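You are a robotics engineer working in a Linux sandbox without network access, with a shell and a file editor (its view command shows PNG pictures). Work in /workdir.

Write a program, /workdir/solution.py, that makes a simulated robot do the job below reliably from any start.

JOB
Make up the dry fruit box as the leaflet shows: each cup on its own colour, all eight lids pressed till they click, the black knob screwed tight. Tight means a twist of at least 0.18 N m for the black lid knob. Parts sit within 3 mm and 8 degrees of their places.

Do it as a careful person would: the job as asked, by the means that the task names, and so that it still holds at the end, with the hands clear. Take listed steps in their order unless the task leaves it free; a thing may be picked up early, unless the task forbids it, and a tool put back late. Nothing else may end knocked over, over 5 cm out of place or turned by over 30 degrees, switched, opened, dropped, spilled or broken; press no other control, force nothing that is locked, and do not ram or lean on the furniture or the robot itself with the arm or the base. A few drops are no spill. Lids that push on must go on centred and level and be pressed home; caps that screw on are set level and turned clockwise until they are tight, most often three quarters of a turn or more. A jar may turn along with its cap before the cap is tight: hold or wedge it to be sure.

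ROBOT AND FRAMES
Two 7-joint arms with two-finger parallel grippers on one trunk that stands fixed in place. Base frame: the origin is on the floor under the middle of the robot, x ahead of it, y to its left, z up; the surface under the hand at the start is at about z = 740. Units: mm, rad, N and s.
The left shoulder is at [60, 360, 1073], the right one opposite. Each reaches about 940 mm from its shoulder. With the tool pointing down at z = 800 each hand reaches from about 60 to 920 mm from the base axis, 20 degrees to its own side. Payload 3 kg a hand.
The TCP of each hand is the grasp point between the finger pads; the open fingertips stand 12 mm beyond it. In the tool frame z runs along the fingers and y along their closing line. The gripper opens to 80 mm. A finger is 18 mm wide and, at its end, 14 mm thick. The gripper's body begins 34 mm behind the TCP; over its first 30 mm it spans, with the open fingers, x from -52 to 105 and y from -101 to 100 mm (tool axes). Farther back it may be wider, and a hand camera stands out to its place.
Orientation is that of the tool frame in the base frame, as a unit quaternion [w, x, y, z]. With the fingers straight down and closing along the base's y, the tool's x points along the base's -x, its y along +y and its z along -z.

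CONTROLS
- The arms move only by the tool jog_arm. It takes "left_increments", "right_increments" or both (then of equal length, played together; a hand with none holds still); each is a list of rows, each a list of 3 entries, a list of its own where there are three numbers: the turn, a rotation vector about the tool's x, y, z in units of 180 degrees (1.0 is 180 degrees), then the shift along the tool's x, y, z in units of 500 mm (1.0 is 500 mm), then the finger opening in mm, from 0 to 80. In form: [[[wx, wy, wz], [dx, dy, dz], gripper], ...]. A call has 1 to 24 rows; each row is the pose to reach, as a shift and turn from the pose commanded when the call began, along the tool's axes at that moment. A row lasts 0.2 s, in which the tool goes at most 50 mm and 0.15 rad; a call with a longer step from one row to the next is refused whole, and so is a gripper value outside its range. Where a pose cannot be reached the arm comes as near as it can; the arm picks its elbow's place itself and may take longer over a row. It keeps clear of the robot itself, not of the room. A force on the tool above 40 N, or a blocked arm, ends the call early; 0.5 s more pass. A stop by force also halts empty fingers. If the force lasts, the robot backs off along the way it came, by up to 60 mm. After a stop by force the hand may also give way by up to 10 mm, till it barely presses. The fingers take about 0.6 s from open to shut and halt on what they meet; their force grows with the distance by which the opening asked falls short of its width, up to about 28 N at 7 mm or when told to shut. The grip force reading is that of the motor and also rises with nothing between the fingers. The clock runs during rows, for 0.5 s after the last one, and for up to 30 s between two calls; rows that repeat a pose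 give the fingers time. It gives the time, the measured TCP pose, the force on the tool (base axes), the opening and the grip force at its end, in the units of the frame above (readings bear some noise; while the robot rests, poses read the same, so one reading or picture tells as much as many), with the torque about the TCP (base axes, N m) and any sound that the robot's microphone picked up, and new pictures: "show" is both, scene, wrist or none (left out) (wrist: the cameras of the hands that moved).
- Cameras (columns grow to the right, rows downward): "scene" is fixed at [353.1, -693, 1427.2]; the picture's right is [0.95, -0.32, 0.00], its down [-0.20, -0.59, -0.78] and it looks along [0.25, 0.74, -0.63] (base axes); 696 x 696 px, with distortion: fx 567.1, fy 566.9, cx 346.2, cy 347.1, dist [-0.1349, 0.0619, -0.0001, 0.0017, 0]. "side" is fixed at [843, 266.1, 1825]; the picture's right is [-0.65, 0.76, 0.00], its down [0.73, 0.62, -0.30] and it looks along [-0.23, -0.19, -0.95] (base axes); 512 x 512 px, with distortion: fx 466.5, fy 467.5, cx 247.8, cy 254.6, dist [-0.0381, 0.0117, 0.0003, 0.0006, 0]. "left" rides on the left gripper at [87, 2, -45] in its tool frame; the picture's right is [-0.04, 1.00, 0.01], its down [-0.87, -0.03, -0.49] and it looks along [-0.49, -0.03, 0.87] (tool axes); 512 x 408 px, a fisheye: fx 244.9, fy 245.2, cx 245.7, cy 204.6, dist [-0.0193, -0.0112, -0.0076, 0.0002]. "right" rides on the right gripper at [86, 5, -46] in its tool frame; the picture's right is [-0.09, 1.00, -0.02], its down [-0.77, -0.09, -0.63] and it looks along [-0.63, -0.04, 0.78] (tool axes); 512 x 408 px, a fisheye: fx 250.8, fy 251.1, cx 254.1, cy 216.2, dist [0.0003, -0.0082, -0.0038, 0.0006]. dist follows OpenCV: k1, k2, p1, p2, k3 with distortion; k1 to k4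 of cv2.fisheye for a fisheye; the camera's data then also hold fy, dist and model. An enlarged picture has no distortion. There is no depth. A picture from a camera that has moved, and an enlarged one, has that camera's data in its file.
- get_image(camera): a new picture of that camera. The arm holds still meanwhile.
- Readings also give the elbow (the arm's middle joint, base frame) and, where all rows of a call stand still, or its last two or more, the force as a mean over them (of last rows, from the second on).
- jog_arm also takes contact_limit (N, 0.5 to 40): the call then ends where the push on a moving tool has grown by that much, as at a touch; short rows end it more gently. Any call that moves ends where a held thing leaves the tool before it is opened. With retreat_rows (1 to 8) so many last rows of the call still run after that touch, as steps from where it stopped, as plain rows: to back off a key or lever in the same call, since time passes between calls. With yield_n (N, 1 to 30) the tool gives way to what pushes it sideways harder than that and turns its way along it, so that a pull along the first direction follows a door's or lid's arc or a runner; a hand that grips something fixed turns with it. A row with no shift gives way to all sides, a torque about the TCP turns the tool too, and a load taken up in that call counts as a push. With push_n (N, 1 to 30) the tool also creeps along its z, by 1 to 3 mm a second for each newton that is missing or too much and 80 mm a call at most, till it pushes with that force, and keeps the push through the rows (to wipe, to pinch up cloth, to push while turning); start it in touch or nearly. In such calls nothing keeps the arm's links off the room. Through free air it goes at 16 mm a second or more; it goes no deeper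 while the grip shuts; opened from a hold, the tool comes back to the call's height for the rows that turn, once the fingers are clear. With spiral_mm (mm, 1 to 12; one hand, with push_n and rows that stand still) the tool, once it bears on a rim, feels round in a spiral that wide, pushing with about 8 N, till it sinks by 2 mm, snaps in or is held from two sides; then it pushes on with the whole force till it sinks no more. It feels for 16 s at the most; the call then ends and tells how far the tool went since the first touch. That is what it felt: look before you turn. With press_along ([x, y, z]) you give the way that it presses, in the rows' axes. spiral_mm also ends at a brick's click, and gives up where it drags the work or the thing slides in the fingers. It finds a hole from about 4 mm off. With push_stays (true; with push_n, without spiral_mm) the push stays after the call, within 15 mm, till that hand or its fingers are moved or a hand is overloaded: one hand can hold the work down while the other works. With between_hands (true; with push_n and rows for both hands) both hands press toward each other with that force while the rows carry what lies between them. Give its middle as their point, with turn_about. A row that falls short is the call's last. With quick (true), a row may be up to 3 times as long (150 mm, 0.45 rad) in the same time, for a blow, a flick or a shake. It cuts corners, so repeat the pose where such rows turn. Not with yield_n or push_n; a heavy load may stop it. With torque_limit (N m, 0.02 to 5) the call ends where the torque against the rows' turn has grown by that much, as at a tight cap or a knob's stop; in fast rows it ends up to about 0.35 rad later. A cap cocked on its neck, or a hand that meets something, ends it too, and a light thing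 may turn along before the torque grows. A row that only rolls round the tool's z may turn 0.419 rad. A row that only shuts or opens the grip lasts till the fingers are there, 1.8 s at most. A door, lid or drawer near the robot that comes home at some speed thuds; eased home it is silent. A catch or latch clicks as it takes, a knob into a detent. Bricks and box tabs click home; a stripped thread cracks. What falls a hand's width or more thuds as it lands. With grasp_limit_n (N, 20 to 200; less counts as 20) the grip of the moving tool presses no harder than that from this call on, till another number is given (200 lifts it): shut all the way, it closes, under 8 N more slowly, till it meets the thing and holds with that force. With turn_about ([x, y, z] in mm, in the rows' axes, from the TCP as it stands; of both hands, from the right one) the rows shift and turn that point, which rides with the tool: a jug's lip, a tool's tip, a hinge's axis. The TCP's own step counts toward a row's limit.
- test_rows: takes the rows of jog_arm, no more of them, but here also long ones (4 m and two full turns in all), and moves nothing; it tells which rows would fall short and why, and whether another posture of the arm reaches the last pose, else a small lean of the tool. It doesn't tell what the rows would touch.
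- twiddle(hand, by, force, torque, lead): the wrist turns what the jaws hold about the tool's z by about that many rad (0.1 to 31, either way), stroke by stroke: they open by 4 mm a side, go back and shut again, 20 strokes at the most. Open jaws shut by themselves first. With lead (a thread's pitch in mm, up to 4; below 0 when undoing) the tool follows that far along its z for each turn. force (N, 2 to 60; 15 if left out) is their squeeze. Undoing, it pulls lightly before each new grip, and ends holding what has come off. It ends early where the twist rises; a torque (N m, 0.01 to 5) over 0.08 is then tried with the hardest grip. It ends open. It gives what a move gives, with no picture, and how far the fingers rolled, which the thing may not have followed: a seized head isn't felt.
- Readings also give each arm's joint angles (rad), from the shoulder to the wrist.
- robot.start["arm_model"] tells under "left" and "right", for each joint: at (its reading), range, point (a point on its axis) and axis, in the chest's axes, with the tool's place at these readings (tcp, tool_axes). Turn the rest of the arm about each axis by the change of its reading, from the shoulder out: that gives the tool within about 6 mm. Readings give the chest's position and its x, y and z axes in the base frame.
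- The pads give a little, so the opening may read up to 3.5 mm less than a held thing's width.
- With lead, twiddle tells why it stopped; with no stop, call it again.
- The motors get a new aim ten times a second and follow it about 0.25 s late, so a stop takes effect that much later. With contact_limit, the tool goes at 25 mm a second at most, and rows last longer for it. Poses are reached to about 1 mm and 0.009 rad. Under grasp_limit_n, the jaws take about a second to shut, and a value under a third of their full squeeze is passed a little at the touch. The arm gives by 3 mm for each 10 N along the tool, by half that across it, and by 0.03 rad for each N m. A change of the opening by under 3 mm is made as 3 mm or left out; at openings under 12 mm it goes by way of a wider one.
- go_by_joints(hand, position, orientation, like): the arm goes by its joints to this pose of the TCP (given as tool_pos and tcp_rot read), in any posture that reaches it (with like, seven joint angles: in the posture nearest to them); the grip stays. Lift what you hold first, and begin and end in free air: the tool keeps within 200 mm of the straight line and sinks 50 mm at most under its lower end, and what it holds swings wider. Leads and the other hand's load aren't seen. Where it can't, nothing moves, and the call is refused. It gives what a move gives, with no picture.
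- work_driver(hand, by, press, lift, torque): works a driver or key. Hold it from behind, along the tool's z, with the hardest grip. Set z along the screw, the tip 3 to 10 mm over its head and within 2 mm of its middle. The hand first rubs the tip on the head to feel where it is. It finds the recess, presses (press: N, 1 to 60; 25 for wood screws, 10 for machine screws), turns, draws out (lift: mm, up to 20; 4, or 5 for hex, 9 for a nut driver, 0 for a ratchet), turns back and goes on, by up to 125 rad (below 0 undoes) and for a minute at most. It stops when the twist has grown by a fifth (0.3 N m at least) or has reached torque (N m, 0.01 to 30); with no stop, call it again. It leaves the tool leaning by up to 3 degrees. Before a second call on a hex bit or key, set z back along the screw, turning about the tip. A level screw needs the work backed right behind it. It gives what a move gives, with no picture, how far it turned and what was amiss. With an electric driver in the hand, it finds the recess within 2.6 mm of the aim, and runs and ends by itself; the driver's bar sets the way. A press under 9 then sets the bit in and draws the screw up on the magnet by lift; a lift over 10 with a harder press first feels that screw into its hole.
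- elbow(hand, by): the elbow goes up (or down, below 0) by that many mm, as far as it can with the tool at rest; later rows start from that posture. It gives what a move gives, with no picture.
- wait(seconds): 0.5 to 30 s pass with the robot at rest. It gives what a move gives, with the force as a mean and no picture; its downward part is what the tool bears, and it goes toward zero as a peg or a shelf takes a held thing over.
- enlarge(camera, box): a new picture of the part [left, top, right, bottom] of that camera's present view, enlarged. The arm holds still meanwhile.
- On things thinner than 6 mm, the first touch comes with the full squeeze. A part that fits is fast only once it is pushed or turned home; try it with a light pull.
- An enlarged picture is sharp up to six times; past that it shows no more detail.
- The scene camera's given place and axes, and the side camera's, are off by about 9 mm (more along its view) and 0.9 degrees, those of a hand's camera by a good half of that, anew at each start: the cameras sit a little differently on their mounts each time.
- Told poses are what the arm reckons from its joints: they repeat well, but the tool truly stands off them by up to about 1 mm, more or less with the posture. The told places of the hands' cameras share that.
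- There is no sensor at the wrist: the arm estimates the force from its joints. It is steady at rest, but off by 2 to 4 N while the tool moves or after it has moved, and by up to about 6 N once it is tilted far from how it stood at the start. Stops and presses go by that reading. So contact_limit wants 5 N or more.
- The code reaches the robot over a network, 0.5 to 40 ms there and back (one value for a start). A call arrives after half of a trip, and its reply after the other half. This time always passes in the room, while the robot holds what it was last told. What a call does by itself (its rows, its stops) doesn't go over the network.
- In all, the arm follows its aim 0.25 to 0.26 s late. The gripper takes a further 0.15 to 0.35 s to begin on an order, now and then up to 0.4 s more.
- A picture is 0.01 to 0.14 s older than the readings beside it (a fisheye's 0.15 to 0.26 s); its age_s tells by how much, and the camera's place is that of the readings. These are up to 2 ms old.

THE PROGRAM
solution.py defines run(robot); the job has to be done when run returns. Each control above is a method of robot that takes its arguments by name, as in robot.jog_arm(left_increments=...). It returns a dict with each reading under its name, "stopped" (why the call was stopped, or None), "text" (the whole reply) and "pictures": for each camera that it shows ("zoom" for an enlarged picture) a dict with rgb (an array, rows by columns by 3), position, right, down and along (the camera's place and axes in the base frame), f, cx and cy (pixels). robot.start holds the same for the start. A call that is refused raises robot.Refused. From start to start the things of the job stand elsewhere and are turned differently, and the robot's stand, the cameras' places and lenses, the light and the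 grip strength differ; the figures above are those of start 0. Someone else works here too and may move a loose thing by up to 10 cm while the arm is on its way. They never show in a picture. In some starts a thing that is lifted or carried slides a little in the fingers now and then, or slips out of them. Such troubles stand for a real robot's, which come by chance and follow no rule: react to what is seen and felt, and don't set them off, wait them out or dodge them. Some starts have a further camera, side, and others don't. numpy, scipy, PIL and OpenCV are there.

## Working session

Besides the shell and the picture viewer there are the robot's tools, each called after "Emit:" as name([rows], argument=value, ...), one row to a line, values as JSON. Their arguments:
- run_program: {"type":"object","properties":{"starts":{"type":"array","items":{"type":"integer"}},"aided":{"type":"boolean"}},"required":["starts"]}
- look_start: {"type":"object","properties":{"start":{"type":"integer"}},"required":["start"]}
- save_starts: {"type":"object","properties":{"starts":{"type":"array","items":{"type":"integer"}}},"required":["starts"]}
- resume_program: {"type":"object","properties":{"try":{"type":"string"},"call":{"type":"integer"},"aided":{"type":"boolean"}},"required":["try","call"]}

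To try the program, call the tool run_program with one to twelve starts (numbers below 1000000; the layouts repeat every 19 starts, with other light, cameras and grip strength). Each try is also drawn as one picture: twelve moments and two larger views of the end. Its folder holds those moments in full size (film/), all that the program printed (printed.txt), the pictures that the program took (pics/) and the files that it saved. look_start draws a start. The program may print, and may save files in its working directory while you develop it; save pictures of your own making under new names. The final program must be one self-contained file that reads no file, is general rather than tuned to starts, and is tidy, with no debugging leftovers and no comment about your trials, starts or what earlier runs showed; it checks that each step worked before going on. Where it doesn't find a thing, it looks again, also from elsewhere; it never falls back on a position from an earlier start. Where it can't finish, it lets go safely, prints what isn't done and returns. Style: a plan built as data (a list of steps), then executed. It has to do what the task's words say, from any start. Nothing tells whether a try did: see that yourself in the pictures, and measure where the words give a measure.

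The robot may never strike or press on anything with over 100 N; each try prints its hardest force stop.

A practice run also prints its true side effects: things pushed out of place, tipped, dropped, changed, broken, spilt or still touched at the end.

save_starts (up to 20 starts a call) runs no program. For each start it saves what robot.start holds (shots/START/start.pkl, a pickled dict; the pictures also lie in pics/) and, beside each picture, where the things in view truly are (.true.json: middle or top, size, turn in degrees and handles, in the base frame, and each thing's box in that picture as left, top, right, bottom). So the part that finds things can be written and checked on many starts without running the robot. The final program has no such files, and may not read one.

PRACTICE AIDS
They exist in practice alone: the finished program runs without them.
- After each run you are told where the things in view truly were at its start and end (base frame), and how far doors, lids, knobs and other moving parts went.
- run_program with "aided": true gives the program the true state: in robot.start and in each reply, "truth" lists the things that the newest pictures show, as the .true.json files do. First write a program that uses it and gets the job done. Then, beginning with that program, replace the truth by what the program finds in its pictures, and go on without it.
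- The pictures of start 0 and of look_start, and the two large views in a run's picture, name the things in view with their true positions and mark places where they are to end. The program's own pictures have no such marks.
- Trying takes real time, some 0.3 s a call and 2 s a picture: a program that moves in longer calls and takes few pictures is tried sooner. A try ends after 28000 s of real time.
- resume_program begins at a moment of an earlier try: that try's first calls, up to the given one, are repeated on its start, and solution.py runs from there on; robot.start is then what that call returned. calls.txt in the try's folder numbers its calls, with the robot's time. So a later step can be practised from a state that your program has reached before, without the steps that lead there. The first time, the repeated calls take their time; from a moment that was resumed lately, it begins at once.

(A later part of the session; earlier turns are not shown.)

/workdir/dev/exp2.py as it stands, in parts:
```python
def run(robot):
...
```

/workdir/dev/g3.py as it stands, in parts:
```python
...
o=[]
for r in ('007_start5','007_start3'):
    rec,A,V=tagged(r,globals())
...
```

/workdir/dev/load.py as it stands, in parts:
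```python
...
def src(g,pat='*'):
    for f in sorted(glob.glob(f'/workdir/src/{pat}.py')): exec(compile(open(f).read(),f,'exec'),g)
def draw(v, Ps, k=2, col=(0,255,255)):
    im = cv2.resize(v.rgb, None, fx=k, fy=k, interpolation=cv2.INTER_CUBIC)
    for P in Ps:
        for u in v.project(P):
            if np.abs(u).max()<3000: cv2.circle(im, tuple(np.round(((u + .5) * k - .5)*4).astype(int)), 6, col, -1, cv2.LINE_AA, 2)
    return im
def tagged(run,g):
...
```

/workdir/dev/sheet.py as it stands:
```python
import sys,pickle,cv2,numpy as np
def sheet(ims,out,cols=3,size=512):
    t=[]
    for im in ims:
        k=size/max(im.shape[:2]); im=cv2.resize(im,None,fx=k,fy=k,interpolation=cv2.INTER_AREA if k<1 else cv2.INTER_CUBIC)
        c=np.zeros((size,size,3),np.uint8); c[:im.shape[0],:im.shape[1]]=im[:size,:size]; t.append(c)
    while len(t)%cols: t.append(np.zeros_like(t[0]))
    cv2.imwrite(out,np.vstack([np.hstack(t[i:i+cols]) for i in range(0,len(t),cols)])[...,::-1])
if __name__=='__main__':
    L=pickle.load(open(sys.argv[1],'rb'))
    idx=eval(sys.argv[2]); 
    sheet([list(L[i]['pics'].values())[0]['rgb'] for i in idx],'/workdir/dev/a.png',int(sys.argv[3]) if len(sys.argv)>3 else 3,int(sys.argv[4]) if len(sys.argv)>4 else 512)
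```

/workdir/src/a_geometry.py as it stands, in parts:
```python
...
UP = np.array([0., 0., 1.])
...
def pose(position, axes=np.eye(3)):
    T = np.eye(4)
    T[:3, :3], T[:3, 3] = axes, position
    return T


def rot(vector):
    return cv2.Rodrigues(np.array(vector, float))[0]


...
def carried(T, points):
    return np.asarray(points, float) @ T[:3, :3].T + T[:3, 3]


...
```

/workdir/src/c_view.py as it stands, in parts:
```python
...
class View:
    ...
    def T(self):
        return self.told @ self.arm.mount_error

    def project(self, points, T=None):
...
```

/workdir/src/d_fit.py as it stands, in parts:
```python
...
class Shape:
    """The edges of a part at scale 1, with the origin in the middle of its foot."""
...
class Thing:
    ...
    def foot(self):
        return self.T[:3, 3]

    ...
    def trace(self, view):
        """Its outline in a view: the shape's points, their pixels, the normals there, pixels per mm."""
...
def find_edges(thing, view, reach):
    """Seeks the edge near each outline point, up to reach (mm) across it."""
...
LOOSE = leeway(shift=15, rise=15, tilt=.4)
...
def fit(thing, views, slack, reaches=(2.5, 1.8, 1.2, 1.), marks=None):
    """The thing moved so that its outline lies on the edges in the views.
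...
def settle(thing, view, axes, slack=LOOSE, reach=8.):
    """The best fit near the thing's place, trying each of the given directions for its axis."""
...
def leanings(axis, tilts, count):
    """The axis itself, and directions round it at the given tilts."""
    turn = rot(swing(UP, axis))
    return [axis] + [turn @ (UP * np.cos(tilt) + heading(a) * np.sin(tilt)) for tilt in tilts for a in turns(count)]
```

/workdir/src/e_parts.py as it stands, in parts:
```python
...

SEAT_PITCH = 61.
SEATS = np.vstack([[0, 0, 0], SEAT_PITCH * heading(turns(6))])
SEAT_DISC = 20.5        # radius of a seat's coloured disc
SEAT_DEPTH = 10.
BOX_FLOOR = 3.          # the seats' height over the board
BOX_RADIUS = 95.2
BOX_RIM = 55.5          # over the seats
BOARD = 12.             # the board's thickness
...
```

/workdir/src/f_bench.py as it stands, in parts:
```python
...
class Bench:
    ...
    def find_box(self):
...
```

View /workdir/dev/a.png

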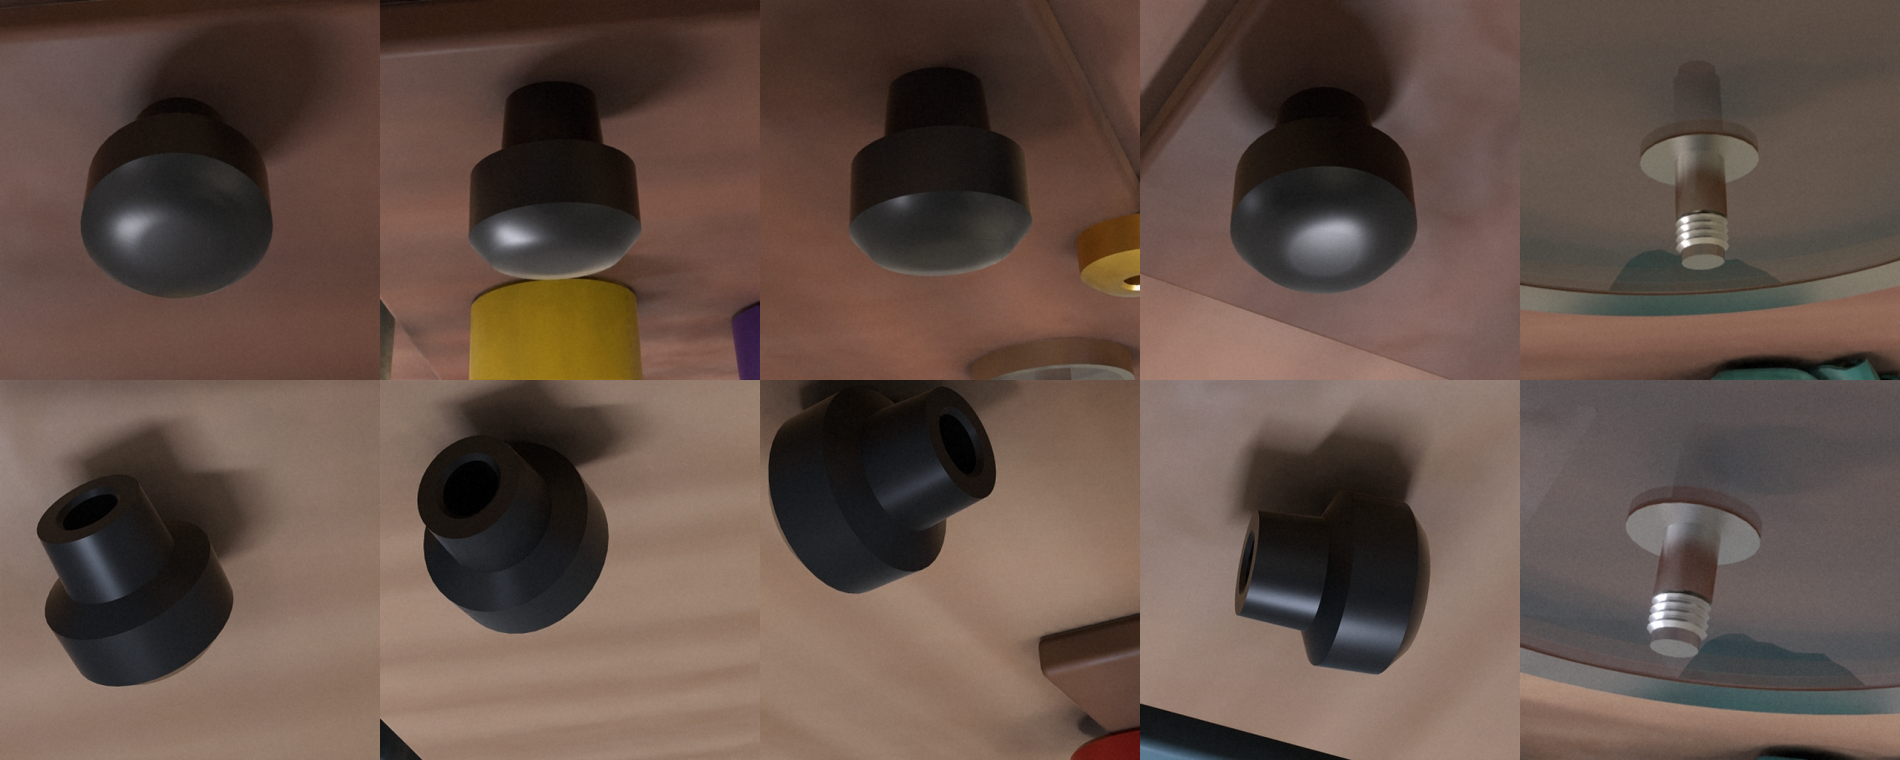

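```bash
cd /workdir && sed -i 's/^SEAT_PITCH = 61\./SEAT_PITCH = 61.65/; s/^SEAT_DISC = 20.5/SEAT_DISC = 20.7/; s/^BOX_RADIUS = 95.2/BOX_RADIUS = 96.2/; s/^BOX_RIM = 55.5/BOX_RIM = 56. /' src/e_parts.py && cat >> dev/load.py <<'E'
def recal(run,g,tag='cal'):
    """Calibration from the recorded box views of a run."""
    rec,A,V=tagged(run,g); b=g['Bench'](list(A.values()))
    it=iter(V); b.look_down=lambda *a,**k: next(it)
    for a in A.values():
        a.move=lambda *x,**k: None; a.look=lambda *x,**k: next(it)
    import io,contextlib
    with contextlib.redirect_stdout(io.StringIO()): b.find_box()
    return rec,A,list(it),b
E
cat > dev/g6.py <<'E'
from load import *
src(globals(),'[a-f]*')
from scipy.optimize import least_squares
def knob(p):
    r0,z1,r2,z2,z3,r3,z4=p
    return Shape(((0,0,r2,z3),(0,0,r2,z2),(0,0,r0,0),(0,0,r3,z4),(0,0,r0,z1)),((0,0,r2,z2,z3),(0,0,r0,0,z2),(0,0,r3,z3,z4)),((r2,z2,z3),(r0,0,z1)))
def stud(p):
    rw,zw,r,z1,rt,zt=p
    return Shape(((0,0,rw,0),(0,0,rw,-zw),(0,0,rt,zt)),((0,0,rw,-zw,0),(0,0,r,0,z1)),((r,1,z1),))
def pfit(f,p,D):
    p=np.array(p,float)
    for reach in (2,2,1.5,1.5,1,1,1,.7,.7):
        D=[(fit(replace(t,shape=f(p)),W,LOOSE,(reach,reach)),W) for t,W in D]
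        rows=[]
        for i,(t,W) in enumerate(D):
            for v in W:
                _,P,uv,n=find_edges(t,v,reach)[0]; rows.append((i,t,v,P,uv,n))
        def res(x):
            a,b=f(p),f(p+x[:len(p)]); o=[x[:len(p)]*.3]
            for i,t,v,P,uv,n in rows:
                Q=P.copy(); r=np.hypot(P[:,0],P[:,1])
                for u,w in zip(a.flanks,b.flanks):
                    m=np.abs(r-u[0])<1e-6; Q[m,:2]=P[m,:2]*w[0]/u[0]
                for u,w in zip(a.rings,b.rings):
                    m=(np.abs(r-u[2])<1e-6)&(np.abs(P[:,2]-u[3])<1e-6); Q[m,:2]=P[m,:2]*w[2]/u[2]; Q[m,2]=w[3]
                d=x[len(p)+5*i:][:5]; T=t.T@pose(d[:3],rot([d[3]/50,d[4]/50,0]))
                o.append(((v.project(carried(T,Q*t.scale))-uv)*n).sum(1))
            return np.concatenate(o)
        o=least_squares(res,np.zeros(len(p)+5*len(D)),loss='soft_l1',f_scale=1); p+=o.x[:len(p)]
        D=[(replace(t,T=t.T@pose(o.x[len(p)+5*i:][:3])),W) for i,(t,W) in enumerate(D)]
    print(p,np.median(np.abs(o.fun)),[(t.foot.round(1),round(np.degrees(t.tilt),1),t.match) for t,W in D])
    return [draw(v,[carried(t.T,t.trace(v)[0]*t.scale)]) for t,W in D for v in W[1::2]]
K=[];S=[]; k0=[10.5,15,18,18,30,13,34]; s0=[12,2,5,12,4,22]
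for r in ('007_start5','007_start3'):
    rec,A,V,b=recal(r,globals()); print(b.scale,b.box.foot)
    C=[v for v in V if v.tag.startswith('CLOSE')]
    P=np.array(eval(C[0].tag[6:])); c=[]
    for dz in (-15,-8,0,8):
        t=settle(Thing('knob',knob(k0),pose(P-UP*(25-dz)),b.scale),C[0],leanings(UP,(1.57,),24),reach=14); c.append(fit(t,C[:4],LOOSE,(5,4,3,2,1)))
    K.append((max(c,key=lambda t:t.match),C[:4]))
    P=np.array(eval(C[4].tag[6:])); t=settle(Thing('cover',stud(s0),pose(P-UP*6),b.scale),C[4],[UP]); S.append((fit(t,C[4:],LOOSE,(4,3,2)),C[4:]))
sheet(pfit(knob,k0,K)+pfit(stud,s0,S),'a.png',4,450)
E
cd dev; python g6.py
```

```text
0.950416683079256 [751.56 143.24 764.05]
1.0414518890697688 [568.84 118.79 747.63]
[10.3  13.36 16.88 15.54 27.51 15.98 28.56] 1.3721392894321929 [(array([ 573.8, -188.2,  759.2]), np.float64(0.3), 0.37697516930022573), (array([ 717.8, -403.8,  749.6]), np.float64(88.9), 0.7155172413793104)]
[11.89  3.13  4.91 12.    3.97 19.83] 1.2633601003168233 [(array([760.4, 432.9, 772.6]), np.float64(0.8), 0.6954732510288066), (array([545.9, 423.4, 758.3]), np.float64(0.1), 0.9053497942386831)]
```

View /workdir/dev/a.png

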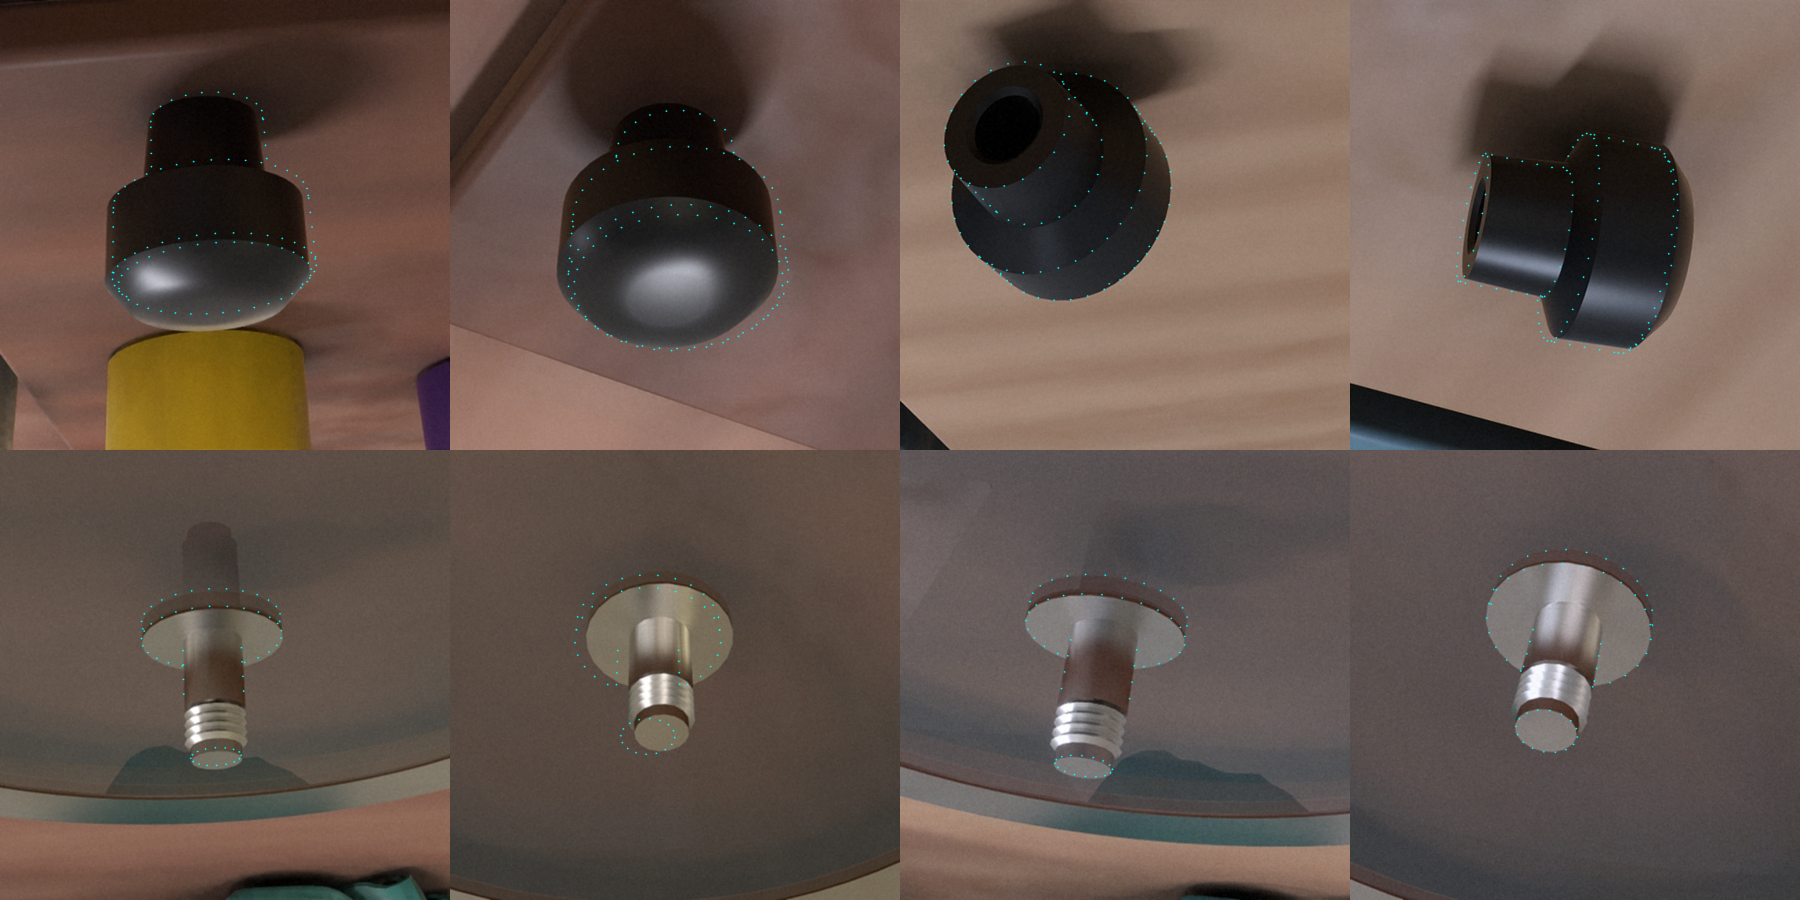

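```bash
cd /workdir && ls -la . src dev runs && cat src/a_geometry.py src/b_arm.py
```

```text
.:
total 72
drwxr-xr-x  8 agent agent  4096 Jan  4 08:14 .
drwxr-xr-x 22 root  root   4096 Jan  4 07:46 ..
drwxr-xr-x  2 agent agent  4096 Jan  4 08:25 dev
drwxr-xr-x  2 agent agent  4096 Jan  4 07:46 pics
drwxr-xr-x 13 agent agent  4096 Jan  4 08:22 runs
drwxr-xr-x 37 agent agent  4096 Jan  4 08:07 shots
-rw-r--r--  1 agent agent 37431 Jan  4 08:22 solution.py
drwxr-xr-x  2 agent agent  4096 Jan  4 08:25 src
drwxr-xr-x  3 agent agent  4096 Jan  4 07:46 start0

dev:
total 10440
drwxr-xr-x 2 agent agent    4096 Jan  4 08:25 .
drwxr-xr-x 8 agent agent    4096 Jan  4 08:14 ..
-rw-r--r-- 1 agent agent 1940835 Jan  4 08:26 a.png
-rw-r--r-- 1 agent agent 1224565 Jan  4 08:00 b.png
-rw-r--r-- 1 agent agent    4822 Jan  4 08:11 base0.py
-rw-r--r-- 1 agent agent     268 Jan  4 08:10 box0.pkl
-rw-r--r-- 1 agent agent    2664 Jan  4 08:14 exp1.py
-rw-r--r-- 1 agent agent     967 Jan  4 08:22 exp2.py
-rw-r--r-- 1 agent agent     910 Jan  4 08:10 g1.py
-rw-r--r-- 1 agent agent    1864 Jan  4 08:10 g2.py
-rw-r--r-- 1 agent agent     227 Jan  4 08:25 g3.py
-rw-r--r-- 1 agent agent    2571 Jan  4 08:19 g4.py
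-rw-r--r-- 1 agent agent    2304 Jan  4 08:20 g5.py
-rw-r--r-- 1 agent agent    2420 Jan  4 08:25 g6.py
-rw-r--r-- 1 agent agent    2035 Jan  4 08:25 load.py
-rw-r--r-- 1 agent agent    1574 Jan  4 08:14 rec.py
-rw-r--r-- 1 agent agent     742 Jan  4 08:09 sheet.py
-rw-r--r-- 1 agent agent 2474605 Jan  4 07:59 side0.png
-rw-r--r-- 1 agent agent 2478752 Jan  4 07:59 side1.png
-rw-r--r-- 1 agent agent 2490125 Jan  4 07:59 side2.png
-rw-r--r-- 1 agent agent     924 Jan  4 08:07 survey.py
-rw-r--r-- 1 agent agent    2858 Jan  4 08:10 vis0.py

runs:
total 52
drwxr-xr-x 13 agent agent 4096 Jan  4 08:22 .
drwxr-xr-x  8 agent agent 4096 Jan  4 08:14 ..
drwxr-xr-x  4 agent agent 4096 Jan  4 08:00 002_start5
drwxr-xr-x  4 agent agent 4096 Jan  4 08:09 004_start0
drwxr-xr-x  4 agent agent 4096 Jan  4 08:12 005_start0
drwxr-xr-x  4 agent agent 4096 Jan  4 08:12 005_start17
drwxr-xr-x  4 agent agent 4096 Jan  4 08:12 005_start3
drwxr-xr-x  4 agent agent 4096 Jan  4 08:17 006_start0
drwxr-xr-x  4 agent agent 4096 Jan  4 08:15 006_start17
drwxr-xr-x  4 agent agent 4096 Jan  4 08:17 006_start3
drwxr-xr-x  4 agent agent 4096 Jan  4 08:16 006_start5
drwxr-xr-x  4 agent agent 4096 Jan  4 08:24 007_start3
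drwxr-xr-x  4 agent agent 4096 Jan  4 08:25 007_start5

src:
total 52
drwxr-xr-x 2 agent agent  4096 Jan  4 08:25 .
drwxr-xr-x 8 agent agent  4096 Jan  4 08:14 ..
-rw-r--r-- 1 agent agent  1663 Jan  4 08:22 a_geometry.py
-rw-r--r-- 1 agent agent  5714 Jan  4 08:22 b_arm.py
-rw-r--r-- 1 agent agent  3856 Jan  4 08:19 c_view.py
-rw-r--r-- 1 agent agent  9155 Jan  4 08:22 d_fit.py
-rw-r--r-- 1 agent agent  2383 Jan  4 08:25 e_parts.py
-rw-r--r-- 1 agent agent 12121 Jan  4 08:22 f_bench.py
"""Makes up the dry fruit box: cups and their lids, the window lid, the collar and the knob."""
import itertools
from collections import Counter
from dataclasses import dataclass, field, replace

import cv2
import numpy as np
from scipy.optimize import linear_sum_assignment
from scipy.spatial.transform import Rotation

# ---------------------------------------------------------------- geometry

UP = np.array([0., 0., 1.])
FINGERS_DOWN = np.diag([-1., 1., -1.])


class Trouble(Exception):
    """A step did not work."""


def pose(position, axes=np.eye(3)):
    T = np.eye(4)
    T[:3, :3], T[:3, 3] = axes, position
    return T


def rot(vector):
    return cv2.Rodrigues(np.array(vector, float))[0]


def rotvec(axes):
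    return Rotation.from_matrix(axes).as_rotvec()


def norm(vector):
    return float(np.linalg.norm(vector))


def unit(vector):
    return np.asarray(vector, float) / max(norm(vector), 1e-9)


def wrap(angle):
    return (angle + np.pi) % (2 * np.pi) - np.pi


def heading(angle):
    return np.stack([np.cos(angle), np.sin(angle), np.zeros_like(angle)], -1)


def turns(count):
    return np.arange(count) * 2 * np.pi / count


def swing(a, b):
    """The shortest turn from direction a to direction b, as a rotation vector."""
    normal = np.cross(a, b)
    return unit(normal) * np.arctan2(norm(normal), np.dot(a, b))


def carried(T, points):
    return np.asarray(points, float) @ T[:3, :3].T + T[:3, 3]


def shifted(T, by):
    return pose(T[:3, 3] + by, T[:3, :3])


def at_height(T, z):
    return shifted(T, UP * (z - T[2, 3]))


def tool_axes(yaw, pitch=0.):
    return rot(UP * yaw) @ FINGERS_DOWN @ rot([0, pitch, 0])


# ---------------------------------------------------------------- the arms

WIDE = 80.          # full finger opening
TIP = 12.           # fingertips beyond the TCP
MAX_ROWS = 24


class Arm:
    """One arm: its readings, what it can reach, and moves to poses in the base frame."""

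    def __init__(self, robot, side):
        self.robot, self.side = robot, side
        self.sign = 1 if side == "left" else -1
        start = robot.start
        model = start["arm_model"][side]
        shoulder, elbow, wrist = np.array(model["point"])[[0, 3, 4]]
        hand, along = model["tcp"] - wrist, np.array(model["axis"][6])
        self.shoulder = shoulder + start["chest position"]
        self.upper, self.fore = norm(elbow - shoulder), norm(wrist - elbow)
        self.drop, self.crank = abs(hand @ along), norm(np.cross(hand, along))
        self.roll_range = model["range"][6]
        self.opening = WIDE
        self.read(start)
        self.aim = self.T
        self.lens = start["pictures"][side]
        self.mount = np.linalg.inv(self.T) @ told_pose(self.lens)
        self.mount_error = np.eye(4)

    def read(self, reply):
        w, x, y, z = reply[f"{self.side}_tcp_rot"]
        self.T = pose(reply[f"{self.side}_tool_pos"], Rotation.from_quat([x, y, z, w]).as_matrix())
        self.width = reply[f"{self.side}_gripper_width"]
        self.squeeze = reply[f"{self.side}_grip_force"]
        self.force = np.array(reply[f"{self.side}_wrist_force"])
        self.torque = np.array(reply[f"{self.side}_torque"])
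        self.roll = reply[f"{self.side}_joint angles"][6]
        return reply

    def posture(self, T):
        """Distance from shoulder to wrist, and the last joint's angle, with the elbow up."""
        along = T[:3, 2]
        back = T[:3, 3] - self.drop * along - self.shoulder
        forearm = back
        for _ in range(3):
            out = unit(forearm - (forearm @ along) * along)
            wrist = back - self.crank * out
            span, line = norm(wrist), unit(wrist)
            dip = np.arccos(np.clip((span ** 2 + self.fore ** 2 - self.upper ** 2) / (2 * span * self.fore), -1, 1)) + .21
            forearm = line * np.cos(dip) - unit(UP - line[2] * line) * np.sin(dip)
        middle = np.mean(self.roll_range)
        return span, middle + wrap(self.sign * np.arctan2(-out @ T[:3, 1], -out @ T[:3, 0]) - middle)

    def strain(self, T):
        """How awkward a pose is: 0 when easy, infinite when out of reach."""
        span, roll = self.posture(T)
        slack = self.upper + self.fore - span
        spare = min(roll - self.roll_range[0], self.roll_range[1] - roll)
        if slack < 16 or span < 225 or spare < .3:
            return np.inf
        return max(0, 1 - slack / 45) ** 2 * 3 + max(0, 1 - span / 300) * 4 + max(0, 1 - spare / 1.2) ** 2

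    def lean_and_yaw(self, T):
        """The tool's lean, and its yaw counted the way that the last joint can turn."""
        lean = swing(-UP, T[:3, 2])
        level = rot(-lean) @ T[:3, :3] @ FINGERS_DOWN
        x, y, _ = T[:3, 3] - self.drop * T[:3, 2] - self.shoulder
        near = np.arctan2(y, x) + self.sign * self.posture(T)[1]
        return lean, near + wrap(np.arctan2(level[1, 0], level[0, 0]) - near)

    def between(self, A, B, step, turn):
        (lean_a, yaw_a), (lean_b, yaw_b) = self.lean_and_yaw(A), self.lean_and_yaw(B)
        way = B[:3, 3] - A[:3, 3]
        count = 1 + int(max(norm(way) / step, (norm(lean_b - lean_a) + abs(yaw_b - yaw_a)) / turn))
        return [pose(A[:3, 3] + t * way, rot(lean_a + t * (lean_b - lean_a)) @ tool_axes(yaw_a + t * (yaw_b - yaw_a)))
                for t in np.arange(1, count + 1) / count]

    def play(self, poses, **options):
        """Runs the poses as rows; stops with the first call that ends early."""
        for first in range(0, len(poses), MAX_ROWS):
            chunk = poses[first:first + MAX_ROWS]
            steps = [np.linalg.inv(self.aim) @ T for T in chunk]
            rows = [[(rotvec(D[:3, :3]) / np.pi).tolist(), (D[:3, 3] / 500).tolist(), self.opening] for D in steps]
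            reply = self.read(self.robot.jog_arm(**{f"{self.side}_increments": rows}, **options))
            self.aim = chunk[-1]
            if reply["stopped"] or "out of reach" in reply["text"]:
                self.aim = self.T
                break
        return reply

    def move(self, *goals, opening=None, step=45., turn=.14, rest=0, **options):
        if opening is not None:
            self.opening = float(np.clip(opening, 0, WIDE))
        poses = [T for A, B in zip((self.aim,) + goals, goals) for T in self.between(A, B, step, turn)]
        return self.play(poses + poses[-1:] * rest, **options)

    def park(self):
        home = pose([330, 540 * self.sign, 1100], tool_axes(0))
        if norm(home[:3, 3] - self.T[:3, 3]) > 10:
            self.move(at_height(self.T, max(self.T[2, 3], 960)), home)

    def camera(self):
        return self.T @ self.mount @ self.mount_error

    def look(self, centre=None, radius=None):
        """A picture from the hand: all of it, or enlarged round a ball in the room."""
        if centre is None:
            return View(self.robot.get_image(camera=self.side)["pictures"][self.side], self)
        whole = View(self.lens, self, self.T @ self.mount)
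        rows, columns = whole.rgb.shape[:2]
        angle = np.arcsin(min(radius / norm(centre - whole.T[:3, 3]), 1))
        half = np.clip(whole.focal[0] * angle, 42, 150)
        u, v = np.clip(whole.project(centre), half, [columns - half, rows - half])
        box = [int(u - half), int(v - half), int(u + half), int(v + half)]
        return View(self.robot.enlarge(camera=self.side, box=box)["pictures"]["zoom"], self)
```

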